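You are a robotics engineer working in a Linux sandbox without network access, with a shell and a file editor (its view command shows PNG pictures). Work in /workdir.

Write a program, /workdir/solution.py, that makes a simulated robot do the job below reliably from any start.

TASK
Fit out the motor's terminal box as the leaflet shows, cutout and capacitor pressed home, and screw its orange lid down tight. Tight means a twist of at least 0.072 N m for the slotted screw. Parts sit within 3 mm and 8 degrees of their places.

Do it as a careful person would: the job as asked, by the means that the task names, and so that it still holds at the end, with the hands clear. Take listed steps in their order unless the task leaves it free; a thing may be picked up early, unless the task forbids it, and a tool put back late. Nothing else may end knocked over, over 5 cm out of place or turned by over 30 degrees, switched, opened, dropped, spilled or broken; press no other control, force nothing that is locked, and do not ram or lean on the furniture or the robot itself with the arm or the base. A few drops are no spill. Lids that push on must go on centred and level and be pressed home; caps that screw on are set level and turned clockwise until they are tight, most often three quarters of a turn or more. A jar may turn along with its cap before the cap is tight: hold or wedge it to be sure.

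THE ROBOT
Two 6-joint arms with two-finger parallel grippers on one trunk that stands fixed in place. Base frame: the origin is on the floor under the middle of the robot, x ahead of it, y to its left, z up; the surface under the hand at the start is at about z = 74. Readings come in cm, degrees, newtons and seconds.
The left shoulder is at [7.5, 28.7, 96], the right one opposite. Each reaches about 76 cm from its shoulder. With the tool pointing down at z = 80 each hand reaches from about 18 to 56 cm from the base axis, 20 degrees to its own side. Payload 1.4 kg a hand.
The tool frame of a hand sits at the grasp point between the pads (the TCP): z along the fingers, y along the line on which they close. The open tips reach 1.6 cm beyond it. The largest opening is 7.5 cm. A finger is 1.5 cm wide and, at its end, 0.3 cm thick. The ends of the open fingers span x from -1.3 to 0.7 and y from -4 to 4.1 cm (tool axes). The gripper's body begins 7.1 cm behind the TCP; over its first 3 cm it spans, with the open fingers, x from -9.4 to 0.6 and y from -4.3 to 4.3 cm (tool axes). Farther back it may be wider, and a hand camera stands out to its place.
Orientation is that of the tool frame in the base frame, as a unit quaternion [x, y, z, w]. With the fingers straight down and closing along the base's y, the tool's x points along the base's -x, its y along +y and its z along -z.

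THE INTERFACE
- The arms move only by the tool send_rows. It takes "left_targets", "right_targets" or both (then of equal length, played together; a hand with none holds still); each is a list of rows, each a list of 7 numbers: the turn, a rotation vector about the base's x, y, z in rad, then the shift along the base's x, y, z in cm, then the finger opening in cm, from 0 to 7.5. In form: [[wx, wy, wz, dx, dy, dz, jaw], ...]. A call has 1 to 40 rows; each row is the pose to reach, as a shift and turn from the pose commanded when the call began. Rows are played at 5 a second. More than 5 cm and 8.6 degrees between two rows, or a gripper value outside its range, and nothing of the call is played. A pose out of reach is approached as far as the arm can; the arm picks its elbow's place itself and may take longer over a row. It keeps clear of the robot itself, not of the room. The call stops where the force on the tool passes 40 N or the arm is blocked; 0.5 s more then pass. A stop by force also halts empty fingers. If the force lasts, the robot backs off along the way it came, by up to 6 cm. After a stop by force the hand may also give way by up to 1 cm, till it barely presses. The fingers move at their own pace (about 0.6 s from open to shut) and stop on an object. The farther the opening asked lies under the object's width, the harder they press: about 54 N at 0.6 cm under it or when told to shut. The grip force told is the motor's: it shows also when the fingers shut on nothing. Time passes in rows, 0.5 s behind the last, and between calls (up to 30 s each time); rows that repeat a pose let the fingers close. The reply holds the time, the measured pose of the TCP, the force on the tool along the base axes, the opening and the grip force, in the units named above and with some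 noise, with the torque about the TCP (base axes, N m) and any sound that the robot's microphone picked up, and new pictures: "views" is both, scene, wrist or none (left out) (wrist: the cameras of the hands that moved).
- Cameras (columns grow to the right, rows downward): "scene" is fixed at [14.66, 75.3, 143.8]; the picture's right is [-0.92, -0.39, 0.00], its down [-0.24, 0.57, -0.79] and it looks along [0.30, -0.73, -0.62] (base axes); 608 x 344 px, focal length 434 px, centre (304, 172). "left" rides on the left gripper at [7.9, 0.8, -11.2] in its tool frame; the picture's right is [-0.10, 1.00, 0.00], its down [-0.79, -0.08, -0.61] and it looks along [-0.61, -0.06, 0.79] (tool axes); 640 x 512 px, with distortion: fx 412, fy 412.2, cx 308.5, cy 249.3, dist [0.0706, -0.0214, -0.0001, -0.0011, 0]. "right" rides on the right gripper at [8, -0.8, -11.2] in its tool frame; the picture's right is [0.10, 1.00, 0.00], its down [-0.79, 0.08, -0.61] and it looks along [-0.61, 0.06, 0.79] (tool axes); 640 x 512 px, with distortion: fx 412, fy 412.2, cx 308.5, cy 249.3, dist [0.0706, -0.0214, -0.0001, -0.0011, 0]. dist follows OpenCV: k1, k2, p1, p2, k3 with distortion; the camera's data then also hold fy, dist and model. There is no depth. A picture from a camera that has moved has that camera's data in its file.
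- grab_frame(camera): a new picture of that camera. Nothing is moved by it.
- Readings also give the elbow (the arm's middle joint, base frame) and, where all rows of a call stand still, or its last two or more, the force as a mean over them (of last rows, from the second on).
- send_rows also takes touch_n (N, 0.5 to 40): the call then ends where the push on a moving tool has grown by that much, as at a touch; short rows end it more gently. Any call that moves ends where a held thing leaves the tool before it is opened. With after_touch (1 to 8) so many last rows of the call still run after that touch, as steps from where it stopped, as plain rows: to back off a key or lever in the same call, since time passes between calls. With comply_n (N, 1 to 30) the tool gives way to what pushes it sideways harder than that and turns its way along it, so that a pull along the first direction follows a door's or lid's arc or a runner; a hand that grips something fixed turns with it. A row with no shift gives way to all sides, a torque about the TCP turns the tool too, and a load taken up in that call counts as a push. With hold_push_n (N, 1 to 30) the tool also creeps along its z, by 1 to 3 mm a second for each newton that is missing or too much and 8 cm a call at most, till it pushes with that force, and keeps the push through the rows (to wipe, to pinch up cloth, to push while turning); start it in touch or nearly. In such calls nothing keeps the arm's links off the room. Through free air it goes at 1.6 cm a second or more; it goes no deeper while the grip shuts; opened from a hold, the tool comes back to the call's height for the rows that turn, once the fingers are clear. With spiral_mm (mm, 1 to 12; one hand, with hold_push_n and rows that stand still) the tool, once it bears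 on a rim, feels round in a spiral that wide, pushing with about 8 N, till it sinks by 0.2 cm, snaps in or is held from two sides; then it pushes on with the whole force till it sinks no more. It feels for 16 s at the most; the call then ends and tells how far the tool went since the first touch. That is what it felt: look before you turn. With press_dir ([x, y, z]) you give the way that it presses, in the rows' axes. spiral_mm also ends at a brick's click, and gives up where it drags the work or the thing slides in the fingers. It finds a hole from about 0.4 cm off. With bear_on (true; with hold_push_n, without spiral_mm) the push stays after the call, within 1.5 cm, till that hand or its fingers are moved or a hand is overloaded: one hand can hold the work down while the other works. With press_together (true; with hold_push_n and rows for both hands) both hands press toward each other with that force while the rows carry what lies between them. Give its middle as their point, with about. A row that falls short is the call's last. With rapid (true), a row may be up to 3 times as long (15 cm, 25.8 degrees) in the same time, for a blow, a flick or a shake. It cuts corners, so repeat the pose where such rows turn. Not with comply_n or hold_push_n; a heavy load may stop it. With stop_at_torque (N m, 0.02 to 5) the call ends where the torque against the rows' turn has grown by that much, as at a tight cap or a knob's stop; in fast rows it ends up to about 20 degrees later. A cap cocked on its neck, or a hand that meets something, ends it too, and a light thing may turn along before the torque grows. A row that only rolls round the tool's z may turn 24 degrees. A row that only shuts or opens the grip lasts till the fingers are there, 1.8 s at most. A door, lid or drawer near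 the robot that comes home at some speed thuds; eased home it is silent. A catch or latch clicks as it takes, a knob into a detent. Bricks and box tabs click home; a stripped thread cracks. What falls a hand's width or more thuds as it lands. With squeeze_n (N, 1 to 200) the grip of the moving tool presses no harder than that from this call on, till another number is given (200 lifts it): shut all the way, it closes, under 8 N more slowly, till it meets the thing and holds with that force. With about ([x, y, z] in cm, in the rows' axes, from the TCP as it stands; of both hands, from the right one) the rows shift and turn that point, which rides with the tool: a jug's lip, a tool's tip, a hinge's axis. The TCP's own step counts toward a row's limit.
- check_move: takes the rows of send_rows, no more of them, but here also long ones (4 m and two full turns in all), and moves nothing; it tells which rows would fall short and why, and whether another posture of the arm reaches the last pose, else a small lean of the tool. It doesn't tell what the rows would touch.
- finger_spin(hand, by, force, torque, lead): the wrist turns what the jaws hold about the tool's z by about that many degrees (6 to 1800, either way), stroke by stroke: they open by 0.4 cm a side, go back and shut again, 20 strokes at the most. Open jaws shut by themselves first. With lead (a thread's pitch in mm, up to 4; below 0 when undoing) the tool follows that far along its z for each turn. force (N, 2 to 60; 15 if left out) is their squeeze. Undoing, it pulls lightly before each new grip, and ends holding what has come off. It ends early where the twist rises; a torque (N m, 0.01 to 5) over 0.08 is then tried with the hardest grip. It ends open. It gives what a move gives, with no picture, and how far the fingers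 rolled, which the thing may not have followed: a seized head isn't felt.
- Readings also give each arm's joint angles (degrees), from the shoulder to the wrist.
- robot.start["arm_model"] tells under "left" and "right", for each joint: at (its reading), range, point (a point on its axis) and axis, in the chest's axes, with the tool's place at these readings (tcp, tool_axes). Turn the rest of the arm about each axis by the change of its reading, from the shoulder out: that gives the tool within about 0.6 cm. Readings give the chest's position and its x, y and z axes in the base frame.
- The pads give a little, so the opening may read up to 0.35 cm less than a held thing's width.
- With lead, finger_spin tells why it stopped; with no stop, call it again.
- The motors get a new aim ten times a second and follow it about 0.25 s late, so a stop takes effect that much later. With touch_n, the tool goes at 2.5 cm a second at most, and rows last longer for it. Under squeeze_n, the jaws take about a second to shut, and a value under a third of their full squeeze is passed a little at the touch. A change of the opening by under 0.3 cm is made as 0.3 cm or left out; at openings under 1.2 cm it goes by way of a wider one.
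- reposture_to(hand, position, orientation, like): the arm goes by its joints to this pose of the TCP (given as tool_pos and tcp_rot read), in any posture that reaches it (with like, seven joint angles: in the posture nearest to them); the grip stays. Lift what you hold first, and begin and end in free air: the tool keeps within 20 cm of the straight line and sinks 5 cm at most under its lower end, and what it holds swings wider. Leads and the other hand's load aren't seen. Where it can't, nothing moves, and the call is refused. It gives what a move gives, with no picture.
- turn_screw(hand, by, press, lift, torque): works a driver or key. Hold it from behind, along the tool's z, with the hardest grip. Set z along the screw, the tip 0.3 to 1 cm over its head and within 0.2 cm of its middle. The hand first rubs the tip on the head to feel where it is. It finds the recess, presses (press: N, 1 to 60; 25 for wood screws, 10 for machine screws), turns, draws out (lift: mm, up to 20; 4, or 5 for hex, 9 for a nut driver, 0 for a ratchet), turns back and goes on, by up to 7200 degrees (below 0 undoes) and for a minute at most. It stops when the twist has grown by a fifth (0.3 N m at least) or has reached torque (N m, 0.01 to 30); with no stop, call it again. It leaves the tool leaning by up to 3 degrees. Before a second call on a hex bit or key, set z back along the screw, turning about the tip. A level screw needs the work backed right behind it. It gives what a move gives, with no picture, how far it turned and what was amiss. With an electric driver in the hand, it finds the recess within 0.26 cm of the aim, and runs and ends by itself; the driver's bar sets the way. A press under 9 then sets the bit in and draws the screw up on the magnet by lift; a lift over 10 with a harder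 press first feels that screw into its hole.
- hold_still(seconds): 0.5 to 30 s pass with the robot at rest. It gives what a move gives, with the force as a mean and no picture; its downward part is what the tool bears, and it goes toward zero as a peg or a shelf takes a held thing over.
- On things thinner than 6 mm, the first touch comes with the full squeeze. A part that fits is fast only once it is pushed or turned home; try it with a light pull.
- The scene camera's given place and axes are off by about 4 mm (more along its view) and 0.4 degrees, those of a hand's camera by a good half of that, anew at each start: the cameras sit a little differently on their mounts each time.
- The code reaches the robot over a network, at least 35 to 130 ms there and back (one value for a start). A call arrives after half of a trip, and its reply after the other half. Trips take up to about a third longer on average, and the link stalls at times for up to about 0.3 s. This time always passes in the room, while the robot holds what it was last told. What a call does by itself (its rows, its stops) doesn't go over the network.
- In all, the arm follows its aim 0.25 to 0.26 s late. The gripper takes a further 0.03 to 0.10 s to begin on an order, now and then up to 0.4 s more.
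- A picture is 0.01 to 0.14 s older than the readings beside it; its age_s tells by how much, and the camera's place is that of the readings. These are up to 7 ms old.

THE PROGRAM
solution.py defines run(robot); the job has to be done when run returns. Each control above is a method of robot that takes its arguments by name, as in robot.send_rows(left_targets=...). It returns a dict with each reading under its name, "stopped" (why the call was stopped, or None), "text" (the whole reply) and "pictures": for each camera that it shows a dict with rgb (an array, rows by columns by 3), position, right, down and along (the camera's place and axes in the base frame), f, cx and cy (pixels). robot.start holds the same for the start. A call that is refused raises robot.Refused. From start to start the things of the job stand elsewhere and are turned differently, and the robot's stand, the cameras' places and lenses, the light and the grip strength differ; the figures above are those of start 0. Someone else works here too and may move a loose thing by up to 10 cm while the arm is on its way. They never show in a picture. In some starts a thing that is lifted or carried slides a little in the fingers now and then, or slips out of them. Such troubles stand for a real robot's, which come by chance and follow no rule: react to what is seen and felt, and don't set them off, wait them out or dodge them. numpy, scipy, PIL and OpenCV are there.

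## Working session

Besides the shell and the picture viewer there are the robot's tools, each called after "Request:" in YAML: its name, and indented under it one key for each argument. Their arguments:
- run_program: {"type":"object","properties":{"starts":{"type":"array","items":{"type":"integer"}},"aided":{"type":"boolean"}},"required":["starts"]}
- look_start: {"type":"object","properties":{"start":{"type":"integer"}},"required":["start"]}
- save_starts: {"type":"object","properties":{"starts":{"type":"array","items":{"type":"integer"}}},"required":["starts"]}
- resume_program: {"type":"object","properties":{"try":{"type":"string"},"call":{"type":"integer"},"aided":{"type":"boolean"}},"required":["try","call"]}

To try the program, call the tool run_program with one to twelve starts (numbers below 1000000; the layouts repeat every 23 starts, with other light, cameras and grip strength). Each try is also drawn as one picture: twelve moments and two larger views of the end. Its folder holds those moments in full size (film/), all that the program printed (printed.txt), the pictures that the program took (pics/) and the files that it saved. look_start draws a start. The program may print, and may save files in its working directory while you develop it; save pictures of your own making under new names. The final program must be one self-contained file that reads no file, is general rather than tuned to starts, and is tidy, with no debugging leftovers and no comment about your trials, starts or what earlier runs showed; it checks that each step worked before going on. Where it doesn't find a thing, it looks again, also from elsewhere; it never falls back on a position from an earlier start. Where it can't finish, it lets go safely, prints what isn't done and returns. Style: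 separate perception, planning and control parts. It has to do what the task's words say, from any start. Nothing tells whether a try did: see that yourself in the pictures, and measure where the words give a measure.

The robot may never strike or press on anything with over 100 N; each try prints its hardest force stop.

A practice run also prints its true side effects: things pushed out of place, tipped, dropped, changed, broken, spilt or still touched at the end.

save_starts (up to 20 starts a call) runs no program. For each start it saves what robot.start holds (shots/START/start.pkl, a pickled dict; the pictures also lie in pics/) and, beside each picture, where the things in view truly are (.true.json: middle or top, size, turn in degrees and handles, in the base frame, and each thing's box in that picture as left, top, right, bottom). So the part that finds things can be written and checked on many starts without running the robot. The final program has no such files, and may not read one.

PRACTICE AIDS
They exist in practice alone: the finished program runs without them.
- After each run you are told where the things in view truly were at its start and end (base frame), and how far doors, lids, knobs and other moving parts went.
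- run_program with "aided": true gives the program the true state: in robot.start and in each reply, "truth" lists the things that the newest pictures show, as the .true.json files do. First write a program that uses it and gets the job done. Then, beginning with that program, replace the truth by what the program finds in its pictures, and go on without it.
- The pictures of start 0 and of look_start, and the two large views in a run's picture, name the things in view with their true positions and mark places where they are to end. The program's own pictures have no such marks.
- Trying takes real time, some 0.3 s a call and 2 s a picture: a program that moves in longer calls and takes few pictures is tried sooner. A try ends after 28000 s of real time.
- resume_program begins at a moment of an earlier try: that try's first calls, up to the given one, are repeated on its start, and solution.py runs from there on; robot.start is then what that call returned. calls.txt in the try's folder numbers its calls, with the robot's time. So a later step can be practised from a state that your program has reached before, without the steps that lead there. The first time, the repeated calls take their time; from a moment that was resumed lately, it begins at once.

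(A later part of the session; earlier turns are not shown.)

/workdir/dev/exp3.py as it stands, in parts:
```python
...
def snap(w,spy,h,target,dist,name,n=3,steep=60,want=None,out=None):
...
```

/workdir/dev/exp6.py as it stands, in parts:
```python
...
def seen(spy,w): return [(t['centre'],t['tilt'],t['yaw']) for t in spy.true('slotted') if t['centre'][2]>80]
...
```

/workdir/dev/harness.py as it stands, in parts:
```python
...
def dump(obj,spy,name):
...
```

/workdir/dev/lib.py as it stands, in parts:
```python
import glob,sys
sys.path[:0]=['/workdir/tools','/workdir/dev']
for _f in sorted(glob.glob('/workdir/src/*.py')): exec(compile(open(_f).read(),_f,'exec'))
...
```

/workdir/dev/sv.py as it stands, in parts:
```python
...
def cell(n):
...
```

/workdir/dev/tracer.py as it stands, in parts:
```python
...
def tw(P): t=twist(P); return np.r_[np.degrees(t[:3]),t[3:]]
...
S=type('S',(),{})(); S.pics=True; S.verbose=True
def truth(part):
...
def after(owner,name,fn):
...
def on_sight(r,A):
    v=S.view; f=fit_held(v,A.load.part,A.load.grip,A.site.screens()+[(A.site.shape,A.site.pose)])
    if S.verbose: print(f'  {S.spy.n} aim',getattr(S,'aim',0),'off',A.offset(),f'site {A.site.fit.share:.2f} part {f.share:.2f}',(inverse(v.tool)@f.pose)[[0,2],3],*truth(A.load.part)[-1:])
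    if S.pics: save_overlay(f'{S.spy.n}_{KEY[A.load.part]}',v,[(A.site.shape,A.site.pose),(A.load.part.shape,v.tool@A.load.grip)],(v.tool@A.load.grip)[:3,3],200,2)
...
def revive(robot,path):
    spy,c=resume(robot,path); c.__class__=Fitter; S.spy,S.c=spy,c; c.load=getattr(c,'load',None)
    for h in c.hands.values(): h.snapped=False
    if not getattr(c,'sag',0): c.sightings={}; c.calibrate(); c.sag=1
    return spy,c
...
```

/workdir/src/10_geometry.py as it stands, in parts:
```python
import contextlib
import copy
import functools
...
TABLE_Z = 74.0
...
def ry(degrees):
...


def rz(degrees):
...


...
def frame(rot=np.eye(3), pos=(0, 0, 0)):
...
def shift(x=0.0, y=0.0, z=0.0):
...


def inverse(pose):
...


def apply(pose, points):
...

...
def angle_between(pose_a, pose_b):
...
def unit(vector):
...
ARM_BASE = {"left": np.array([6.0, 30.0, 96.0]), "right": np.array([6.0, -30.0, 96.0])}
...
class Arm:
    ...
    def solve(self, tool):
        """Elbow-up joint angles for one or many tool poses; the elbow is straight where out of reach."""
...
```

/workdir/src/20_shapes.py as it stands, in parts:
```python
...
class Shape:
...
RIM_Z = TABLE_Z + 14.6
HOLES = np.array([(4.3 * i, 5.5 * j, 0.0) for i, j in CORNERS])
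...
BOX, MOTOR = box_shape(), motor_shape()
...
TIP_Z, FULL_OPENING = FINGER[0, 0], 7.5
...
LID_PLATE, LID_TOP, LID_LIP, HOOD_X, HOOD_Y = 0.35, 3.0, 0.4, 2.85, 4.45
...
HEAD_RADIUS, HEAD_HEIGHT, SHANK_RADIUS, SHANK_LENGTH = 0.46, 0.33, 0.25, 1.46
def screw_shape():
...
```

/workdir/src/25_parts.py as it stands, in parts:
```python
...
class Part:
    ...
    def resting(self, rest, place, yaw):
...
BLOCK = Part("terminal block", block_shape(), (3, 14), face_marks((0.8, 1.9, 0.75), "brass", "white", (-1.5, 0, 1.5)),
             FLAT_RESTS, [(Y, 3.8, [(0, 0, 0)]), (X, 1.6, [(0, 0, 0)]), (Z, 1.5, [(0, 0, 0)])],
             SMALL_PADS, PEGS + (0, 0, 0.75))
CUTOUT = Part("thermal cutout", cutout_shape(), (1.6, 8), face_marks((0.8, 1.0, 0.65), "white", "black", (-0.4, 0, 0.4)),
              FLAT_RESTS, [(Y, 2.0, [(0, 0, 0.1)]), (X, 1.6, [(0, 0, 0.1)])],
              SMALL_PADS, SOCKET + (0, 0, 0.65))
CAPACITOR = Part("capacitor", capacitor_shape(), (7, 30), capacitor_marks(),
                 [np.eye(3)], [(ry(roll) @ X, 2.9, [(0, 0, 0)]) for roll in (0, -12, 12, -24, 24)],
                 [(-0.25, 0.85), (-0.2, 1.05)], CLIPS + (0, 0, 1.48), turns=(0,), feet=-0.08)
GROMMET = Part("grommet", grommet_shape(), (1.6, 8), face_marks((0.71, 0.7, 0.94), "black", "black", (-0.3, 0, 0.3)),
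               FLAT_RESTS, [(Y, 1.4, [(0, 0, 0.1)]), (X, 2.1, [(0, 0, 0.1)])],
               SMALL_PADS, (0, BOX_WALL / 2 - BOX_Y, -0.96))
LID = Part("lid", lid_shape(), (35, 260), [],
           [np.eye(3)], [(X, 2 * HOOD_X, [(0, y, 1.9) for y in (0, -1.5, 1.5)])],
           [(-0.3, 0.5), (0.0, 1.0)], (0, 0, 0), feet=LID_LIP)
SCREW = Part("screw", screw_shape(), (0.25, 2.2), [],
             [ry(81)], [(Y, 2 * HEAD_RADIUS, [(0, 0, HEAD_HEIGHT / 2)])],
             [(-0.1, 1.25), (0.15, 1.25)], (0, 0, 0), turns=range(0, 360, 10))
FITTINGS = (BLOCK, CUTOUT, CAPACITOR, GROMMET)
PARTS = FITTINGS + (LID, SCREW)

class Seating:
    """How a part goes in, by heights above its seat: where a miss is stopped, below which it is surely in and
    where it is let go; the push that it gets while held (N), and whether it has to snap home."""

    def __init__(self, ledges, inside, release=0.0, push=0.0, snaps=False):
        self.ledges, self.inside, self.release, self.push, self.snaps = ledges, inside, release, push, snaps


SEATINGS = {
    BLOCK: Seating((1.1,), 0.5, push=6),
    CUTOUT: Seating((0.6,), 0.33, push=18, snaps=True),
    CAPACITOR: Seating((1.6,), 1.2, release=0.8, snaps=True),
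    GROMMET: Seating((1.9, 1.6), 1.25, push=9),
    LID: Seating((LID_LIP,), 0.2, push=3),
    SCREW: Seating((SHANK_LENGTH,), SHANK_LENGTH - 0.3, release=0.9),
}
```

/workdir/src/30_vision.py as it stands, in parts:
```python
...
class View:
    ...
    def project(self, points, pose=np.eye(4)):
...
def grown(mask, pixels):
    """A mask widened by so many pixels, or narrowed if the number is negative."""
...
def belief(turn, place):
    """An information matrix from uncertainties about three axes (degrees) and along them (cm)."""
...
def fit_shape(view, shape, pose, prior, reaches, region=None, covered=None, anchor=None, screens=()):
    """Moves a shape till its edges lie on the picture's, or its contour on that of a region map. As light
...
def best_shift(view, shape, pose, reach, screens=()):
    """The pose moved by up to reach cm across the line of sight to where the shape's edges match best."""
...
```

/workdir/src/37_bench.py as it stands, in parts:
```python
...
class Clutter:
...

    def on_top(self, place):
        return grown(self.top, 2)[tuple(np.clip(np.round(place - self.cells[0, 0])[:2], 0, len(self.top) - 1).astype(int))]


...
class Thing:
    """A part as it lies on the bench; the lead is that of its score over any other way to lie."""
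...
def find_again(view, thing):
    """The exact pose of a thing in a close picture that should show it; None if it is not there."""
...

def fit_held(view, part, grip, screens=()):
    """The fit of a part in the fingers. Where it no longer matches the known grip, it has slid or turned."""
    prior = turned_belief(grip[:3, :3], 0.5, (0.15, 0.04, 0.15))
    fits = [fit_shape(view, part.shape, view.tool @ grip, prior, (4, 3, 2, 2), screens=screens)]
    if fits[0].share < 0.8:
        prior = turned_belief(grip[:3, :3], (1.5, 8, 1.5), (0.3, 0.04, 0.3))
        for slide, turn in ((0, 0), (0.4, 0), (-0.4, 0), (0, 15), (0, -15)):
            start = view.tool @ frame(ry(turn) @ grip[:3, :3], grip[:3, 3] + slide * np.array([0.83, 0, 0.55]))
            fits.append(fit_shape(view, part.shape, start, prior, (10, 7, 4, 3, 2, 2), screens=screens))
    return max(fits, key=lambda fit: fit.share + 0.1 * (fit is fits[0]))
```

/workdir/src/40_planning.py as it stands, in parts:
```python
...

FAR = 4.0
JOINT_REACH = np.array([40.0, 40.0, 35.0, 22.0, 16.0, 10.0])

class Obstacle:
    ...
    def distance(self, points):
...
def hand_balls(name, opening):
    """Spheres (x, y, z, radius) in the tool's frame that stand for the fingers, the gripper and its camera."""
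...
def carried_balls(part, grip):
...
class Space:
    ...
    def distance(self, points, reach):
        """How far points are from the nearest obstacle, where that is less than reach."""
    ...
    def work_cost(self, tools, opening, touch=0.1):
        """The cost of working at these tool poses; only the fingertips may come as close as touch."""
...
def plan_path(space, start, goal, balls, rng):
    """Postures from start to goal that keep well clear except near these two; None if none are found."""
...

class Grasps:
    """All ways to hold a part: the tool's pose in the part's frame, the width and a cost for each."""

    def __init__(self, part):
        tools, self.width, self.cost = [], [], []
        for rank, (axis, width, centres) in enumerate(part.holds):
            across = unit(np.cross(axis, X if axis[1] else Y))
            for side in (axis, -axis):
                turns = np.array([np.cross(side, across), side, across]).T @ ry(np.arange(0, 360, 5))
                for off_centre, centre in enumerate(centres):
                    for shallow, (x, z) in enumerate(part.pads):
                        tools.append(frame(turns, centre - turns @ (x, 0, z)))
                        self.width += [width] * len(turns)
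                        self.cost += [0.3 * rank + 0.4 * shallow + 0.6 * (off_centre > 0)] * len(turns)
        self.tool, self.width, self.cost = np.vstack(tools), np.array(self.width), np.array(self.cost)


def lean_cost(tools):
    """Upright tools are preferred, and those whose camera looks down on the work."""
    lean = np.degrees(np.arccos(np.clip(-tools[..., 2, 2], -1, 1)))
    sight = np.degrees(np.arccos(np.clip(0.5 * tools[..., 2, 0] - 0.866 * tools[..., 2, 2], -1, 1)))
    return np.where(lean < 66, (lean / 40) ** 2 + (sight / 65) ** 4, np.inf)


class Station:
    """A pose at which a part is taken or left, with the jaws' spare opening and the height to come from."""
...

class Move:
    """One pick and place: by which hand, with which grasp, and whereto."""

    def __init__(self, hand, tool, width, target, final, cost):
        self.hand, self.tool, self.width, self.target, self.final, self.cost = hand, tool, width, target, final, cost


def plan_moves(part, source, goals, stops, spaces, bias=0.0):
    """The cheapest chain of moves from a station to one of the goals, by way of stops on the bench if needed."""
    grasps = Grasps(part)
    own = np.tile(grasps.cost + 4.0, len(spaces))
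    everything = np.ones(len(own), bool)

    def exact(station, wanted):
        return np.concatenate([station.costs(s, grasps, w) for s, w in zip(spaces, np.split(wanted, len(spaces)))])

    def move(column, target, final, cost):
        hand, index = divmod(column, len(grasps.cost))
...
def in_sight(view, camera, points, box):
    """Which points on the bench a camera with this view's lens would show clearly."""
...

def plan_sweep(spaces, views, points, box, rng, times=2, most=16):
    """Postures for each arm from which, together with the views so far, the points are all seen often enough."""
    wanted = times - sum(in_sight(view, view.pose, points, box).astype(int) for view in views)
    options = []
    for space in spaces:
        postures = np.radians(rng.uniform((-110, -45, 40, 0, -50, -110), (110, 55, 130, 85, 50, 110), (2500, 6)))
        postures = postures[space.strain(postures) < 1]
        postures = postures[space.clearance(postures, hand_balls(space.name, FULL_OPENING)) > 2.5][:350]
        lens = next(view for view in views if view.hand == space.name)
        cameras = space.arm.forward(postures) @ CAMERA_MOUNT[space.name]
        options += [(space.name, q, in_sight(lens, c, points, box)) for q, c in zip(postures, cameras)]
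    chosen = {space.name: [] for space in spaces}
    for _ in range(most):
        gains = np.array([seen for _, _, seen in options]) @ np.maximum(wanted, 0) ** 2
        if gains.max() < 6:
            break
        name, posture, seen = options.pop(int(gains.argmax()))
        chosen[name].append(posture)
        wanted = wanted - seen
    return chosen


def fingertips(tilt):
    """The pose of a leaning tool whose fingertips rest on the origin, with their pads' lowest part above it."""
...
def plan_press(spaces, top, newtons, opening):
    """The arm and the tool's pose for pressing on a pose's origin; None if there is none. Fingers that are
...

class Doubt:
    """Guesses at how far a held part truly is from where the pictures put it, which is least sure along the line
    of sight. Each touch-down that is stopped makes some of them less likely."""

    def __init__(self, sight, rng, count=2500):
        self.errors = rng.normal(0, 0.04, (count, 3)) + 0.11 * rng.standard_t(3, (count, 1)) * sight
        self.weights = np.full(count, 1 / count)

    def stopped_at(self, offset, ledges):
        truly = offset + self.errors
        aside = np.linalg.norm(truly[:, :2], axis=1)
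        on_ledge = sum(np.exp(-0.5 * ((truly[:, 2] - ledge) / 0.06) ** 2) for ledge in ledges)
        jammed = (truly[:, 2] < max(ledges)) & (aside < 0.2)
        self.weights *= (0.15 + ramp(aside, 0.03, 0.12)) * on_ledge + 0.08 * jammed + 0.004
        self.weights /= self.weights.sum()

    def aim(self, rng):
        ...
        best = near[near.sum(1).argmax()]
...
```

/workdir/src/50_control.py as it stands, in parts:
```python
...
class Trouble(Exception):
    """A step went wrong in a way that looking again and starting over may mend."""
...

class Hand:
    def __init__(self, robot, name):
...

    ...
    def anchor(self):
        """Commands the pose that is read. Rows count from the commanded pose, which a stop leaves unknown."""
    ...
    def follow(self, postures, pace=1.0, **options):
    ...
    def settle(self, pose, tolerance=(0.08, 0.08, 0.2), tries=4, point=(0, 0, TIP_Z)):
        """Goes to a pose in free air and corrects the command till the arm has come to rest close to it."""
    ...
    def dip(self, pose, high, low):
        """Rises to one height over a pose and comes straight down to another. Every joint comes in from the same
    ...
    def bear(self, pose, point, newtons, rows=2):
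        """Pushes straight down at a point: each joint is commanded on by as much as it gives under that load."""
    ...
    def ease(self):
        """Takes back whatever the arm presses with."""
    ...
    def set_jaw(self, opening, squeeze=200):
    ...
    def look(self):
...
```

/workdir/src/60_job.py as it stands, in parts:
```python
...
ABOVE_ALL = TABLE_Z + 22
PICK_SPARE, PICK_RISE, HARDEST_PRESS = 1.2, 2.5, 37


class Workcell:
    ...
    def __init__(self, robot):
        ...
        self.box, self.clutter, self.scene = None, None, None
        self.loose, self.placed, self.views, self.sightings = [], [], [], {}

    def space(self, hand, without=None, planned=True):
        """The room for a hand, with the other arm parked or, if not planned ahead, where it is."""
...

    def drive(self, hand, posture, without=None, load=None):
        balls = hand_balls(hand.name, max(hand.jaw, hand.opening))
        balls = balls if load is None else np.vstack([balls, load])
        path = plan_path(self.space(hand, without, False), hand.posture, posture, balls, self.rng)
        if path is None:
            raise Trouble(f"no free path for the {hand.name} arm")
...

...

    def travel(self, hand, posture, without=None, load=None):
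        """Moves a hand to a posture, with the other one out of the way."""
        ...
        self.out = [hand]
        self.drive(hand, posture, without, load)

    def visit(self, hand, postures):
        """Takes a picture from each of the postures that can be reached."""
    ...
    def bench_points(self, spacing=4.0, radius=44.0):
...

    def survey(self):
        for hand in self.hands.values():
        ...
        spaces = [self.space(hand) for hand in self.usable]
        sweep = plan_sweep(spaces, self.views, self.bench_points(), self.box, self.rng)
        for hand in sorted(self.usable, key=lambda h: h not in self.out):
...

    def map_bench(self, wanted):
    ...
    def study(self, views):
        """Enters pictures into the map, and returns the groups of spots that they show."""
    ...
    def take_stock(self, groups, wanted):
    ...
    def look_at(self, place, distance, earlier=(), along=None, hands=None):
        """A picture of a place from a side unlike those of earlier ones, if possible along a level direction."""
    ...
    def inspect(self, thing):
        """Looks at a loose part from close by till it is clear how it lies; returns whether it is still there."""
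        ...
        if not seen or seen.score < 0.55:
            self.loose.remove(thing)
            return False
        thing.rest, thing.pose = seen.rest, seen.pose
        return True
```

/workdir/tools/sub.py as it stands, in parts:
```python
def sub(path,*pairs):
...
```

```bash
cd /workdir; python - <<'E'
import sys; sys.path.insert(0,'tools')
from sub import sub
sub('src/25_parts.py',('CLIPS + (0, 0, 1.48)','CLIPS + (0, 0.24, 1.48)'))
s=open('src/25_parts.py').read(); s=s[:s.index('class Seating')]+'''class Seating:
    """How a part goes in. By heights above its seat: where a miss is stopped, below which it is surely in, from
    where it is lowered, and down to where the fingers have room. Then the push that it gets while held (N),
    whether it has to snap home, and how exactly it has to be set along the box's y, where nothing guides it."""

    def __init__(self, ledges, inside, above, release=0.0, push=3.0, snaps=False, slack=np.inf):
        self.ledges, self.inside, self.above, self.release = ledges, inside, above, release
        self.push, self.snaps, self.slack = push, snaps, slack


SEATINGS = {
    BLOCK: Seating((1.1,), 0.5, 3.2, push=6),
    CUTOUT: Seating((0.6,), 0.33, 3.1, push=18, snaps=True),
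    CAPACITOR: Seating((1.6,), 1.2, 3.0, release=0.8, snaps=True, slack=0.1),
    GROMMET: Seating((1.9, 1.6), 1.25, 3.0, push=9),
    LID: Seating((LID_LIP,), 0.2, 3.0, slack=0.06),
    SCREW: Seating((SHANK_LENGTH, SHANK_LENGTH - LID_PLATE), 0.95, 3.0, release=0.9, push=0),
}
SCREW_STANDS, SCREW_SEATED, THREAD_PITCH = 0.62, 0.05, 0.08
'''
open('src/25_parts.py','w').write(s)
s=open('src/40_planning.py').read()
s=s.replace('''class Grasps:
    """All ways to hold a part: the tool's pose in the part's frame, the width and a cost for each."""

    def __init__(self, part):
        tools, self.width, self.cost = [], [], []
''','''Grasps = collections.namedtuple("Grasps", "tool width cost")


@functools.lru_cache(maxsize=None)
def all_grasps(part):
    """All ways to hold a part: the tool's pose in the part's frame, the width and a cost for each."""
    tools, widths, costs = [], [], []
@@''')
a=s.index('@@'); b=s.index('def lean_cost')
s=s[:a]+'''    for rank, (axis, width, centres) in enumerate(part.holds):
        across = unit(np.cross(axis, X if axis[1] else Y))
        for side in (axis, -axis):
            turns = np.array([np.cross(side, across), side, across]).T @ ry(np.arange(0, 360, 5))
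            for off_centre, centre in enumerate(centres):
                for shallow, (x, z) in enumerate(part.pads):
                    tools.append(frame(turns, centre - turns @ (x, 0, z)))
                    widths += [width] * len(turns)
                    costs += [0.3 * rank + 0.4 * shallow + 0.6 * (off_centre > 0)] * len(turns)
    return Grasps(np.vstack(tools), np.array(widths), np.array(costs))


'''+s[b:]
s=s.replace('grasps = Grasps(part)','grasps = all_grasps(part)')
s=s.replace('''class Move:''','''def on_bench(part, pose):
    return Station(pose, BENCH_SPARE, BENCH_RISE, -0.05 if part is SCREW else 0.15)


def bench_stops(part, rests, space, clutter, box, count=12):
    """Stations at some free places of the bench that are easy to reach, in every direction."""
    steps = np.arange(-36, 37, 3)
    places = np.array([(x, y, 0) for x in steps for y in steps]) + (*box[:2, 3], TABLE_Z + 1)
    places = places[clutter.bare_around(places, int(part.radius) + 4)]
    room = space.distance(places, 20)
    reach = np.min([np.linalg.norm((places - base)[:, :2], axis=1) for base in ARM_BASE.values()], 0)
    merit = np.where(room > part.radius + 3, np.minimum(room, 12) - 0.3 * np.abs(reach - 35), -np.inf)
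    chosen = []
    while len(chosen) < count and np.isfinite(merit).any():
        chosen.append(places[merit.argmax()])
        merit[np.linalg.norm(places - chosen[-1], axis=1) < 8] = -np.inf
    return [on_bench(part, part.resting(r, place, yaw)) for place in chosen for yaw in range(0, 360, 30) for r in rests]


class Move:''')
s=s.replace('FAR = 4.0\n','FAR, BENCH_SPARE, BENCH_RISE = 4.0, 1.2, 2.5\nSTROKE_OPENING, STROKE_LIFT = 1.8, 1.5\n')
s=s.replace('''class Doubt:''','''def plan_strokes(spaces, hole):
    """The arm and the tool's poses for the longest clockwise turn of a screw's head; None if it is too short."""
    yaws, options = np.arange(720, 0, -5), [(30, None)]
    for space in spaces:
        for tilt in range(-45, 46, 5):
            tools = frame(rz(yaws), hole) @ fingertips(tilt)
            cost = sum(space.work_cost(shift(z=z) @ tools[:72], STROKE_OPENING, 0.1) for z in (0.3, STROKE_LIFT))
            smooth = np.abs(np.diff(space.arm.solve(tools), axis=0, prepend=0)).max(1) < 0.3
            runs, count = ndimage.label(np.tile(np.isfinite(cost), 2) & smooth)
            for run in (np.flatnonzero(runs == k + 1)[:40] for k in range(count)):
                merit = 5 * (len(run) - 1) / (1 + 0.02 * cost[run % 72].mean() + 0.1 * (tilt > 0))
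                options.append((merit, (space.name, tools[run])))
    return max(options, key=first)[1]


class Doubt:''')
open('src/40_planning.py','w').write(s)
sub('src/10_geometry.py',('import contextlib\n','import collections\nimport contextlib\n'))
sub('src/37_bench.py',('''    def on_top(self, place):
        return grown(self.top, 2)[tuple(np.clip(np.round(place - self.cells[0, 0])[:2], 0, len(self.top) - 1).astype(int))]
''','''    def cell(self, places):
        return tuple(np.clip(np.round(places - self.cells[0, 0])[..., :2], 0, len(self.bare) - 1).astype(int).T)

    def on_top(self, place):
        return grown(self.top, 2)[self.cell(place)]

    def bare_around(self, places, radius):
        return grown(grown(grown(self.bare > 0, 1), -1) | (self.known & self.top), -radius)[self.cell(places)]
'''),
('''def fit_held(''','''def find_seated(view, part, pose, screens):
    """The pose of a part that should be at a pose, if the picture shows it there or close by; else None."""
    starts = [pose, best_shift(view, part.shape, pose, 0.8, screens)]
    fits = [fit_shape(view, part.shape, s, belief(4, 0.3), (5, 3, 2, 2), anchor=pose, screens=screens) for s in starts]
    fit = max(fits, key=lambda f: f.share)
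    return fit.pose if fit.share > 0.55 else None


def head_height(view, hole, screens):
    """How high a screw's head stands over its hole; None if the picture shows none."""
    prior = belief(0.3, (0.05, 0.05, 0.2))
    fits = [fit_shape(view, HEAD, hole @ shift(z=z), prior, (4, 3, 2, 2), screens=screens) for z in (0.0, 0.2, 0.4, 0.6)]
    fit = max(fits, key=lambda f: f.share)
    return (inverse(hole) @ fit.pose)[2, 3] if fit.share > 0.6 else None


def fit_held('''))
open('src/20_shapes.py','a').write('''

HEAD = Shape(screw_shape().solids[:1], [], 0.06)
''')
sub('src/60_job.py',('PICK_SPARE, PICK_RISE, HARDEST_PRESS = 1.2, 2.5, 37\n','HARDEST_PRESS, TIGHT_TORQUE, STROKE_PRESS = 37, 0.12, 0.25\n'),
('''        self.loose, self.placed, self.views, self.sightings = [], [], [], {}
''','''        self.loose, self.placed, self.views, self.sightings = [], [], [], {}
        self.load, self.lost = None, []
'''),
('''    def drive(self, hand, posture, without=None, load=None):
        balls = hand_balls(hand.name, max(hand.jaw, hand.opening))
        balls = balls if load is None else np.vstack([balls, load])
        path = plan_path(self.space(hand, without, False), hand.posture, posture, balls, self.rng)
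''','''    def drive(self, hand, posture):
        if not hand.anchored:
            hand.anchor()
        balls = hand_balls(hand.name, max(hand.jaw, hand.opening))
        if self.load and self.load.hand is hand:
            balls = np.vstack([balls, carried_balls(self.load.part, self.load.grip)])
        path = plan_path(self.space(hand, planned=False), hand.posture, posture, balls, self.rng)
'''),
('def travel(self, hand, posture, without=None, load=None):','def travel(self, hand, posture):'),('self.drive(hand, posture, without, load)','self.drive(hand, posture)'),
('''            self.loose.remove(thing)
            return False
        thing.rest, thing.pose = seen.rest, seen.pose
        return True
''','''            self.lose(thing)
            return False
        thing.rest, thing.pose = seen.rest, seen.pose
        return True

    def lose(self, thing):
        self.loose.remove(thing)
        self.lost.append(thing.pose[:3, 3])

    def search(self, part):
        """Looks for a part around the place where something was lost, and then all over the bench."""
        views = []
        while self.lost:
            place = np.array([*self.lost.pop()[:2], TABLE_Z])
            for _ in range(3):
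                with contextlib.suppress(Trouble):
                    views.append(self.look_at(place, 28, views))
                if self.take_stock(self.study(views), [part]):
                    return
        sweep = plan_sweep([self.space(h) for h in self.usable], self.lenses(), views, self.bench_points(), self.box, self.rng)
        for hand in sorted(self.usable, key=lambda h: h not in self.out):
            views += self.visit(hand, sweep[hand.name])
        self.take_stock(self.study(views), [part])

    def locate(self, part):
        """A loose part of this kind that has just been seen from close by."""
        for searches in range(3):
            if searches:
                self.search(part)
            for thing in sorted((t for t in self.loose if t.part is part), key=lambda t: -t.score):
                if self.inspect(thing):
                    return thing
        raise Missing(f"no {part.name} was found")
'''),
('plan_sweep(spaces, self.views, self.bench_points()','plan_sweep(spaces, self.lenses(), self.views, self.bench_points()'),
('    def survey(self):','''    def lenses(self):
        return {view.hand: view for view in self.views if view.opening > FULL_OPENING - 0.5}

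    def survey(self):'''))
sub('src/40_planning.py',('def plan_sweep(spaces, views, points,','def plan_sweep(spaces, lenses, views, points,'),
('wanted = times - sum(in_sight(view, view.pose, points, box).astype(int) for view in views)','wanted = np.full(len(points), times) - sum(in_sight(view, view.pose, points, box).astype(int) for view in views)'),
('        lens = next(view for view in views if view.hand == space.name)\n',''),('in_sight(lens, c,','in_sight(lenses[space.name], c,'))
sub('src/50_control.py',('class Hand:','''class Missing(Trouble):
    """A part was not found, or something else is wrong that starting over will not mend."""


class Hand:'''))
E
cat > src/70_fitting.py <<'E'


class Load:
    """A part in a hand: its grip is its pose in the tool's frame."""

    def __init__(self, hand, part, grip, width):
        self.hand, self.part, self.grip, self.width = hand, part, grip, width

    def felt(self):
        return -0.36 < self.hand.opening - self.width < 0.25

    def check(self, view, screens=()):
        """Makes sure that the part is still held; returns whether it has moved in the fingers."""
        fit = fit_held(view, self.part, self.grip, screens)
        if not self.felt() or fit.share < 0.45:
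            raise Trouble(f"the {self.part.name} is not in the fingers as it should be")
        before = view.tool @ self.grip
        ends = np.array([self.part.low, self.part.high])
        moved = np.abs(view.project(ends, fit.pose) - view.project(ends, before)).max() > 2.0
        if moved:
            self.grip = inverse(view.tool) @ fit.pose
        return moved


class Site:
    """The box, or the lid once it is on, as one arm's camera last saw it, with the parts that are in it."""

    def __init__(self, hand, pose, placed):
        self.hand, self.pose = hand, pose
        self.shape = LID.shape if any(part is LID for part, _ in placed) else BOX
        self.parts = [(part.shape, seat) for part, seat in placed if self.shape is BOX]

    def screens(self):
        return [(shape, self.pose @ seat) for shape, seat in self.parts + [(self.shape, np.eye(4))]]

    def sight(self, held=()):
        """Takes a picture and fits the site's pose to it; held lists shapes and their grips."""
        return self.fit_to(self.hand.look(), held)

    def fit_to(self, view, held=()):
        screens = self.screens()[:-1] + [(shape, view.tool @ grip) for shape, grip in held]
        start = best_shift(view, self.shape, self.pose, 1.2, screens)
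        self.fit = fit_shape(view, self.shape, start, belief(0.7, 0.5), (7, 5, 3, 2, 2), screens=screens)
        if self.fit.share < 0.45 or self.fit.count < 25:
            raise Trouble("the box does not look as expected")
        self.pose = self.fit.pose
        return view


class Approach:
    """A held part on its way to a seat. Offsets are those of its lowest point, in the site's axes."""

    def __init__(self, load, site, seat, rng):
        self.load, self.hand, self.site, self.seat, self.rng = load, load.hand, site, seat, rng
        self.seating, self.doubt = SEATINGS[load.part], None

    def tool(self, offset):
        return self.site.pose @ shift(*offset) @ self.seat @ inverse(self.load.grip)

    def offset(self):
        foot = [self.load.part.low * Z]
        return (apply(inverse(self.site.pose) @ self.hand.pose @ self.load.grip, foot) - apply(self.seat, foot))[0]

    def sight(self):
        view = self.site.sight([(self.load.part.shape, self.load.grip)])
        if self.load.check(view, self.site.screens()) or self.doubt is None:
            sight = unit((view.tool @ self.load.grip - view.pose)[:3, 3]) @ self.site.pose[:3, :3]
            self.doubt = Doubt(sight, self.rng)

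    def shake_in(self):
        """Pushes straight down on a part that is part of the way in, and rocks it a little."""
        for newtons in (3, 6):
            here = self.offset()
            for sway in (0.25 * X, -0.25 * X, 0.25 * Y, -0.25 * Y, 0 * Z):
                self.hand.bear(self.tool(here + sway - 0.3 * Z), (self.site.pose @ self.seat)[:3, 3], newtons, 1)
            if self.offset()[2] < self.seating.inside - 0.25:
                break
        self.sight()

    def find_way_in(self, tries=30):
        """Touches down lightly till the part sinks past the height at which a miss is stopped, correcting the
        command each time by a share of the miss that the camera saw. Returns the command for the seat."""
        seating, entry = self.seating, max(self.seating.ledges)
        self.hand.reach(self.tool((0, 0, entry + 0.7)), 0.3)
        self.sight()
        aim, doubt = np.zeros(3), None
        for count in range(tries):
            if doubt is not self.doubt:
                doubt, command, since = self.doubt, self.tool(aim), count
            command[2, 3] = self.tool(aim)[2, 3]
            self.hand.dip(command, *((entry + 0.7, min(seating.ledges) - 0.65) if count > since else (entry + 1, entry + 0.5)))
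            self.sight()
            if seating.inside <= (self.offset() - aim)[2] < entry - 0.2:
                self.shake_in()
            last, miss = aim, self.offset() - aim
            if miss[2] < seating.inside and abs(miss[1]) < seating.slack * (1 + count / 10):
                return command
            if miss[2] >= seating.inside and count > since:
                self.doubt.stopped_at(self.offset(), seating.ledges)
                aim = self.doubt.aim(self.rng)
            command[:3, 3] += self.site.pose[:3, :3] @ (aim - last - max(0.4, 1 / (1 + 0.4 * (count - since))) * miss)
        raise Trouble(f"the {self.load.part.name} does not go in")

    def lower(self, command):
        """Lowers the part that has found its way in, and pushes on it."""
        if self.seating.push:
            heights = np.arange(min(self.seating.ledges) - 0.65, -0.1, -0.3)
            self.hand.follow([self.hand.arm.solve(shift(z=z) @ command) for z in (*heights, -0.1)])
        for newtons in np.arange(3, self.seating.push + 1, 3):
            if not self.hand.snapped:
                self.hand.bear(shift(z=-0.1) @ command, (self.site.pose @ self.seat)[:3, 3], newtons)
        self.hand.ease()


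class Driver:
    """Turns one screw home with the fingertips, stroke by stroke."""

    def __init__(self, site, hole, tools):
        self.site, self.hand, self.hole, self.tools = site, site.hand, hole, tools
        self.commands, self.sure = None, 0

    def miss(self):
        """How far the fingertips are from where a stroke begins."""
        return (apply(self.hand.pose, [TIP_Z * Z]) - apply(self.site.pose @ self.tools[0], [TIP_Z * Z]))[0]

    def take_hold(self):
        """Comes down around the head and shuts the fingers on it; the camera checks the first landings."""
        hand = self.hand
        for count in range(8):
            hand.dip(self.commands[0], STROKE_LIFT, -STROKE_PRESS)
            if self.sure < 2 or np.linalg.norm(self.miss()[:2]) > 0.15:
                self.site.sight()
                miss = self.miss()
                self.commands[:, :2, 3] -= (0.8 if count == self.sure == 0 else 0.5) * miss[:2]
                self.commands[:, 2, 3] = (self.site.pose @ self.tools)[:, 2, 3]
                self.sure = self.sure + 1 if np.linalg.norm(miss[:2]) < 0.12 else 0
                if np.linalg.norm(miss[:2]) > 0.2:
                    continue
            hand.set_jaw(0)
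            if 0.6 < hand.opening < 1.1:
                return
            self.sure = 0
            hand.set_jaw(STROKE_OPENING)
        raise Trouble("a screw's head cannot be gripped")

    def stroke(self):
        """One turn and the way back; returns the degrees turned and whether the twist ended the turn."""
        hand, tight = self.hand, False
        self.take_hold()
        postures, began = hand.arm.solve(shift(z=-STROKE_PRESS) @ self.commands), hand.pose
        try:
            hand.follow([*postures[1:], postures[-1]], stop_at_torque=TIGHT_TORQUE)
        except Stopped as stop:
            tight, self.sure = "torque" in str(stop), min(self.sure, 1)
        reached = int(np.argmin(np.linalg.norm(postures - hand.posture, axis=1)))
        turned = angle_between(began, self.commands[0]) * 0 + 5.0 * reached if hand.opening > 0.6 else 0.0
        hand.set_jaw(STROKE_OPENING)
        hand.follow(hand.arm.solve(shift(z=STROKE_LIFT) @ self.commands[[reached, *range(reached, -1, -1)]]))
        return turned, tight and turned < 45

    def tighten(self, degrees):
        """Strokes till the twist has stopped two of them in a row; False if these degrees don't lead to that."""
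        self.site.sight()
        self.commands, stops = self.site.pose @ self.tools, 0
        while degrees > 0 and stops < 2:
            turned, tight = self.stroke()
            degrees, stops = degrees - max(turned, 30), stops + 1 if tight else 0
        return stops == 2


class Fitter(Workcell):
    """Takes the parts from the bench and puts them into their places."""

    def pick(self, thing, move):
        hand, part = self.hands[move.hand], thing.part
        hand.jaw = min(move.width + BENCH_SPARE, FULL_OPENING)
        self.travel(hand, hand.arm.solve(shift(z=BENCH_RISE) @ thing.pose @ move.tool))
        pose = find_again(hand.look(), thing)
        if pose is None:
            raise Trouble(f"the {part.name} is no longer where it was")
        hand.settle(shift(z=0.8) @ pose @ move.tool, (0.1, 0.1, 0.3), 3)
        hand.reach(shift(z=-0.35 * (part is SCREW)) @ pose @ move.tool, 0.3)
        hand.set_jaw(0)
        grip = inverse(move.tool)
        grip[[0, 2], 3] = (inverse(hand.pose) @ pose)[[0, 2], 3]
        self.load = Load(hand, part, grip, move.width)
        if not self.load.felt():
            self.let_go(BENCH_RISE, BENCH_SPARE)
            raise Trouble(f"the fingers did not close on the {part.name} as they should")
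        self.loose.remove(thing)
        hand.reach(shift(z=BENCH_RISE) @ hand.pose)
        hand.rest()
        view = hand.look()
        self.load.grip = inverse(view.tool) @ fit_held(view, part, grip).pose
        self.load.check(view)

    def let_go(self, rise, spare):
        hand, width = self.load.hand, max(self.load.width, self.load.hand.opening)
        hand.set_jaw(width + spare)
        self.load = None
        hand.reach(shift(z=rise) @ hand.pose, 0.3)
        hand.rest()

    def put_down(self, station):
        """Sets the held part down on the bench."""
        load, hand = self.load, self.load.hand
        self.travel(hand, hand.arm.solve(shift(z=station.rise) @ station.pose @ inverse(load.grip)))
        with contextlib.suppress(Trouble):
            load.check(hand.look())
        if not load.felt():
            raise Trouble(f"the {load.part.name} has slipped out of the fingers")
        hand.reach(shift(z=-0.7) @ station.pose @ inverse(load.grip), 0.15)
        hand.ease()
        rest = int(np.argmax([rest[2, :3] @ station.pose[2, :3] for rest in load.part.rests]))
        self.loose.append(Thing(load.part, rest, hand.pose @ load.grip))
        self.let_go(station.rise, station.spare)

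    def site(self, hand):
        return Site(hand, self.box, self.placed)

    def insert(self, station):
        """Sets the held part into its seat and lets go; returns the site as last seen, and the seat."""
        load, seating = self.load, SEATINGS[self.load.part]
        seat = shift(z=-seating.release) @ inverse(self.box) @ station.pose
        approach = Approach(load, self.site(load.hand), seat, self.rng)
        self.travel(load.hand, load.hand.arm.solve(approach.tool(seating.above * Z)))
        approach.sight()
        load.hand.snapped = False
        approach.lower(approach.find_way_in())
        self.let_go(station.rise, station.spare)
        return approach.site, seat

    def press_home(self, part, seat):
        """Presses on a part's top with the fingertips, harder and harder till it is heard to snap."""
        opening, sunk = (1.4, 0.25) if part is CAPACITOR else (0.0, 0.0)
        top = seat[:3, 3] + (part.high - sunk) * Z
        plan = plan_press([self.space(hand) for hand in self.usable], self.box @ shift(*top), HARDEST_PRESS, opening)
        if plan is None:
            raise Missing(f"the {part.name} cannot be reached for pressing")
        hand, tool = self.hands[plan[0]], inverse(self.box) @ plan[1]
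        hand.jaw, hand.snapped, site = opening, False, self.site(hand)
        self.travel(hand, hand.arm.solve(shift(z=3) @ self.box @ tool))
        site.sight()
        hand.settle(shift(z=0.9) @ site.pose @ tool, (0.08, 0.08, 0.2), 3)
        hand.reach(shift(z=-0.25) @ site.pose @ tool, 0.15)
        with contextlib.suppress(Stopped):
            for newtons in np.arange(4, HARDEST_PRESS + 1, 3):
                if not hand.snapped:
                    hand.bear(shift(z=-0.25) @ site.pose @ tool, apply(site.pose, [top])[0], newtons)
        hand.follow([hand.arm.solve(site.pose @ tool)], 0.5)
        hand.reach(shift(z=3) @ site.pose @ tool, 0.3)
        return hand.snapped

    def plan(self, thing, seats):
        """The first move that brings a loose part towards one of the seats."""
        part, seating = thing.part, SEATINGS[thing.part]
        spare, touch = {LID: (1.2, 0.1), SCREW: (0.7, 0.0)}.get(part, (0.5, 0.1))
        goals = [Station(self.box @ shift(z=seating.release) @ s, spare, seating.above - seating.release, touch) for s in seats]
        spaces = [self.space(hand, thing) for hand in self.usable]
        stops = functools.partial(bench_stops, part, range(thing.rest + 1), spaces[0], self.clutter, self.box)
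        for self.clutter.slack in (0.0, 0.7, 1.5, 30.0):
            moves = plan_moves(part, on_bench(part, thing.pose), goals, stops, spaces)
            if moves:
                return moves[0]
        raise Missing(f"there is no way to bring the {part.name} to its place")

    def recover(self):
        """After trouble: lifts the hand clear and, if it still holds a part, sets that down on the bench."""
        for hand in self.out:
            with contextlib.suppress(Stopped):
                hand.lead = np.zeros(6)
                hand.reach(shift(z=np.clip(RIM_Z + 5 - hand.pose[2, 3], 0, 3)) @ hand.pose, 0.3)
                hand.rest()
        load = self.load
        if load and load.hand.opening > 0.25:
            space, grasp = self.space(load.hand), Grasps(inverse(load.grip)[None], np.array([load.width]), [0])
            stops = bench_stops(load.part, range(len(load.part.rests)), space, self.clutter, self.box)
            costs = [stop.costs(space, grasp, True)[0] + 3 * (stop.pose[2, 2] < 0.9) for stop in stops]
            self.put_down(stops[int(np.argmin(costs))])
        elif load:
            self.lost.append(load.hand.pose[:3, 3])
            self.load = None
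E
cat > src/80_steps.py <<'E'


class Job(Fitter):
    """The leaflet's steps, each tried till it is seen to have worked."""

    def __init__(self, robot):
        super().__init__(robot)
        self.holes = [frame(pos=hole + LID_PLATE * Z) for hole in HOLES]

    def persist(self, step, tries=8):
        """Does a step, and starts it over after any trouble that may be mended."""
        for attempt in range(tries):
            try:
                if attempt:
                    self.recover()
                return step()
            except Trouble as trouble:
                if isinstance(trouble, Missing) or attempt == tries - 1:
                    raise
                print(f"Trying again: {trouble}.")

    def bring(self, part, seats):
        """Fetches a part, if need be by way of other places on the bench, and sets it into one of the seats."""
        for _ in range(5):
            thing = self.locate(part)
            move = self.plan(thing, seats)
            try:
                self.pick(thing, move)
                if move.final:
                    return self.insert(move.target)
                self.put_down(move.target)
            finally:
                self.clutter.slack = 0.0
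        raise Trouble(f"the {part.name} does not get any nearer to its place")

    def seated(self, part, site, seat):
        """The pose of a part in its seat's frame, from a picture by the hand that set it and then from elsewhere."""
        views = [site.sight([])]
        for _ in range(3):
            pose = find_seated(views[-1], part, site.pose @ seat, site.screens())
            if pose is not None and np.linalg.norm((pose - site.pose @ seat)[:3, 3]) < 0.3:
                return inverse(site.pose @ seat) @ pose
            views.append(self.look_at((self.box @ seat)[:3, 3], 18, views))
            site = self.site(self.hands[views[-1].hand])
            site.fit_to(views[-1])
        self.lost.append(self.box[:3, 3])
        raise Trouble(f"the {part.name} is not in its place")

    def install(self, part):
        site, seat = self.bring(part, part.seats)
        snapped = site.hand.snapped
        self.seated(part, site, seat)
        self.placed.append((part, seat))
        return seat, snapped

    def fit(self, part):
        seat, snapped = self.persist(functools.partial(self.install, part))

        def press():
            if not self.press_home(part, seat):
                raise Trouble(f"the {part.name} has not snapped home")

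        if SEATINGS[part].snaps and not snapped:
            self.persist(press, 4)

    def start_screw(self):
        free = [hole for hole in self.holes if not any(np.allclose(hole[:2, 3], seat[:2, 3]) for _, seat in self.placed)]
        site, seat = self.bring(SCREW, [hole @ turn for hole in free for turn in SCREW.seats])
        self.seated(SCREW, site, seat @ shift(z=SCREW_STANDS))
        self.placed.append((SCREW, seat @ shift(z=SCREW_STANDS)))

    def tighten(self, hole):
        others = [(part, seat) for part, seat in self.placed if not np.allclose(hole[:2, 3], seat[:2, 3])]
        everything, self.placed = self.placed, others
        plan = plan_strokes([self.space(hand) for hand in self.usable], (self.box @ hole)[:3, 3])
        self.placed = everything
        if plan is None:
            raise Missing("a screw cannot be reached for turning")
        hand = self.hands[plan[0]]
        hand.jaw = STROKE_OPENING
        self.travel(hand, hand.arm.solve(shift(z=STROKE_LIFT + 1) @ plan[1][0]))
        driver = Driver(self.site(hand), hole, inverse(self.box) @ plan[1])
        if not driver.tighten(1.4 * 360 * (SCREW_STANDS - SCREW_SEATED) / THREAD_PITCH):
            raise Trouble("a screw does not get tight")
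        hand.reach(shift(z=1.5) @ hand.pose)

    def steps(self):
        yield "looking over the bench", lambda: (self.persist(self.survey, 3), self.map_bench(list(PARTS) + [SCREW] * 3))
        for part in FITTINGS + (LID,):
            yield f"fitting the {part.name}", functools.partial(self.fit, part)
        for number in range(len(self.holes)):
            yield f"setting screw {number + 1}", functools.partial(self.persist, self.start_screw)
        for number in (0, 3, 1, 2):
            yield f"tightening screw {number + 1}", functools.partial(self.persist, lambda n=number: self.tighten(self.holes[n]), 4)
E
python - <<'E'
import sys; sys.path.insert(0,'/workdir/tools')
from sub import sub
sub('/workdir/dev/tracer.py',('c.__class__=Fitter;',"c.__class__=Job; c.__dict__.setdefault('lost',[]); c.holes=[frame(pos=hole+LID_PLATE*Z) for hole in HOLES];"),
('h.snapped=False','h.snapped=False; h.anchored=True'),('A.site.screens()+[(A.site.shape,A.site.pose)]','A.site.screens()'))
E
cat > dev/exp21.py <<'E'
from tracer import *
after(Job,'seated',lambda r,c,p,s,seat:print('seated',p.name,tw(r),truth(p)))
def run(robot):
    try:
        spy,c=revive(robot,'/workdir/runs/046_start6/done_capac.ck'); c.placed[2]=(CAPACITOR,CAPACITOR.seats[0])
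        for k,(name,step) in enumerate(list(c.steps())[4:7]): S.verbose=k>0; step(); dump(c,spy,f'step{k+4}')
    except Exception: traceback.print_exc(limit=-3)
E
sed -i 's/exp20/exp21/' solution.py; python -c "
import sys; sys.path.insert(0,'dev'); import exp21"
```

```text
(no output)
```

Request:
resume_program:
  try: "046_start6"
  call: 435
  aided: true

```text
start 6: the program ran to its end; ended at 698 s after 113 calls; force stops 0; side effects: none; picture: runs/051_start6/film.png
truly, at the start (base frame, cm): terminal block middle [38.4, -10.6, 74.7], turned -107.0 degrees; cable grommet middle [33.3, 11.4, 74.9], turned -93.0 degrees; hooded box lid middle [54.1, -24.9, 75.7], turned -178.0 degrees; thermal cutout middle [55.4, 27.9, 74.9], turned -138.0 degrees; run capacitor middle [44.4, 15.1, 75.5], turned -148.0 degrees; slotted screw middle [36.4, -24.4, 74.4], turned -72.0 degrees; slotted screw middle [39.7, 1.9, 74.3], turned 167.0 degrees; slotted screw middle [49.9, -37.8, 74.4], turned 154.0 degrees; open pump motor middle [50.5, -5.9, 81.3], turned -90.0 degrees; flat screwdriver middle [60.0, 18.2, 85.3], turned -86.0 degrees; blue wound pole middle [40.1, -50.0, 76.8], turned 0.0 degrees; blue wound pole middle [47.1, -50.0, 76.8], turned 0.0 degrees; cross screwdriver middle [57.7, -50.5, 84.8], turned -107.0 degrees; yellow wound pole middle [40.1, -57.0, 76.8], turned 0.0 degrees
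truly, at the end (base frame, cm): terminal block middle [47.5, -2.8, 87.1], turned -90.0 degrees; cable grommet middle [50.5, -11.3, 87.6], turned -90.0 degrees; hooded box lid middle [61.2, -8.0, 75.7], turned 90.0 degrees; thermal cutout middle [47.5, -7.8, 87.6], turned -89.0 degrees; run capacitor middle [51.3, -5.4, 88.2], turned -90.0 degrees; open pump motor middle [50.5, -5.9, 81.3], turned -90.0 degrees; flat screwdriver middle [60.0, 18.2, 85.3], turned -86.0 degrees; leaflet middle [82.0, 5.5, 87.3], turned -102.0 degrees; cross screwdriver middle [57.7, -50.5, 84.8], turned -107.0 degrees
 again [-0.28  0.1  -0.09  0.3 ]
picked grommet right w1.4 lean -15/-15 cost 5.5 [ 0.03 -0.    1.15] [0.   0.01 1.17] 1.3
seated grommet [-0.59 -0.24 -0.72 -0.06  0.01  0.04] [(0.0, -6.3, -1.0, 0, 0.0)]
CHECKPOINT step4 call 468 t=553.3
 again [-0.18 -0.15  0.07  0.06]
picked lid right w5.7 lean -30/-30 cost 8.3 [ 0.65 -0.    2.15] [ 0.71 -0.01  2.03] 5.63
  [481 t=576.0] heard: thud | stopped in row 1 (right hand): the held thing left the tool; the commanded pose is now the measured one
Trying again: stopped in row 1 (right hand): the held thing left the tool; the commanded pose is now the measured one.
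 again [-0.33 -0.37  0.    0.05]
picked lid right w5.7 lean -30/-30 cost 8.3 [ 0.65 -0.    2.15] [ 0.86 -0.    2.32] 5.65
Trying again: the box does not look as expected.
 again [-0.39 -0.28 -0.13  0.03]
picked lid right w5.7 lean -30/-30 cost 8.3 [ 0.65 -0.    2.15] [ 0.82 -0.08  2.27] 5.65
Trying again: the box does not look as expected.
  [531 t=658.2] heard: thud | stopped in row 20 (right hand): the held thing left the tool; the commanded pose is now the measured one
Trying again: stopped in row 20 (right hand): the held thing left the tool; the commanded pose is now the measured one.
Traceback (most recent call last):
  File "/workdir/src/80_steps.py", line 50, in install
    site, seat = self.bring(part, part.seats)
                 ~~~~~~~~~~^^^^^^^^^^^^^^^^^^
  File "/workdir/src/80_steps.py", line 26, in bring
    move = self.plan(thing, seats)
  File "/workdir/src/70_fitting.py", line 265, in plan
    raise Missing(f"there is no way to bring the {part.name} to its place")
lib.Missing: there is no way to bring the lid to its place
```

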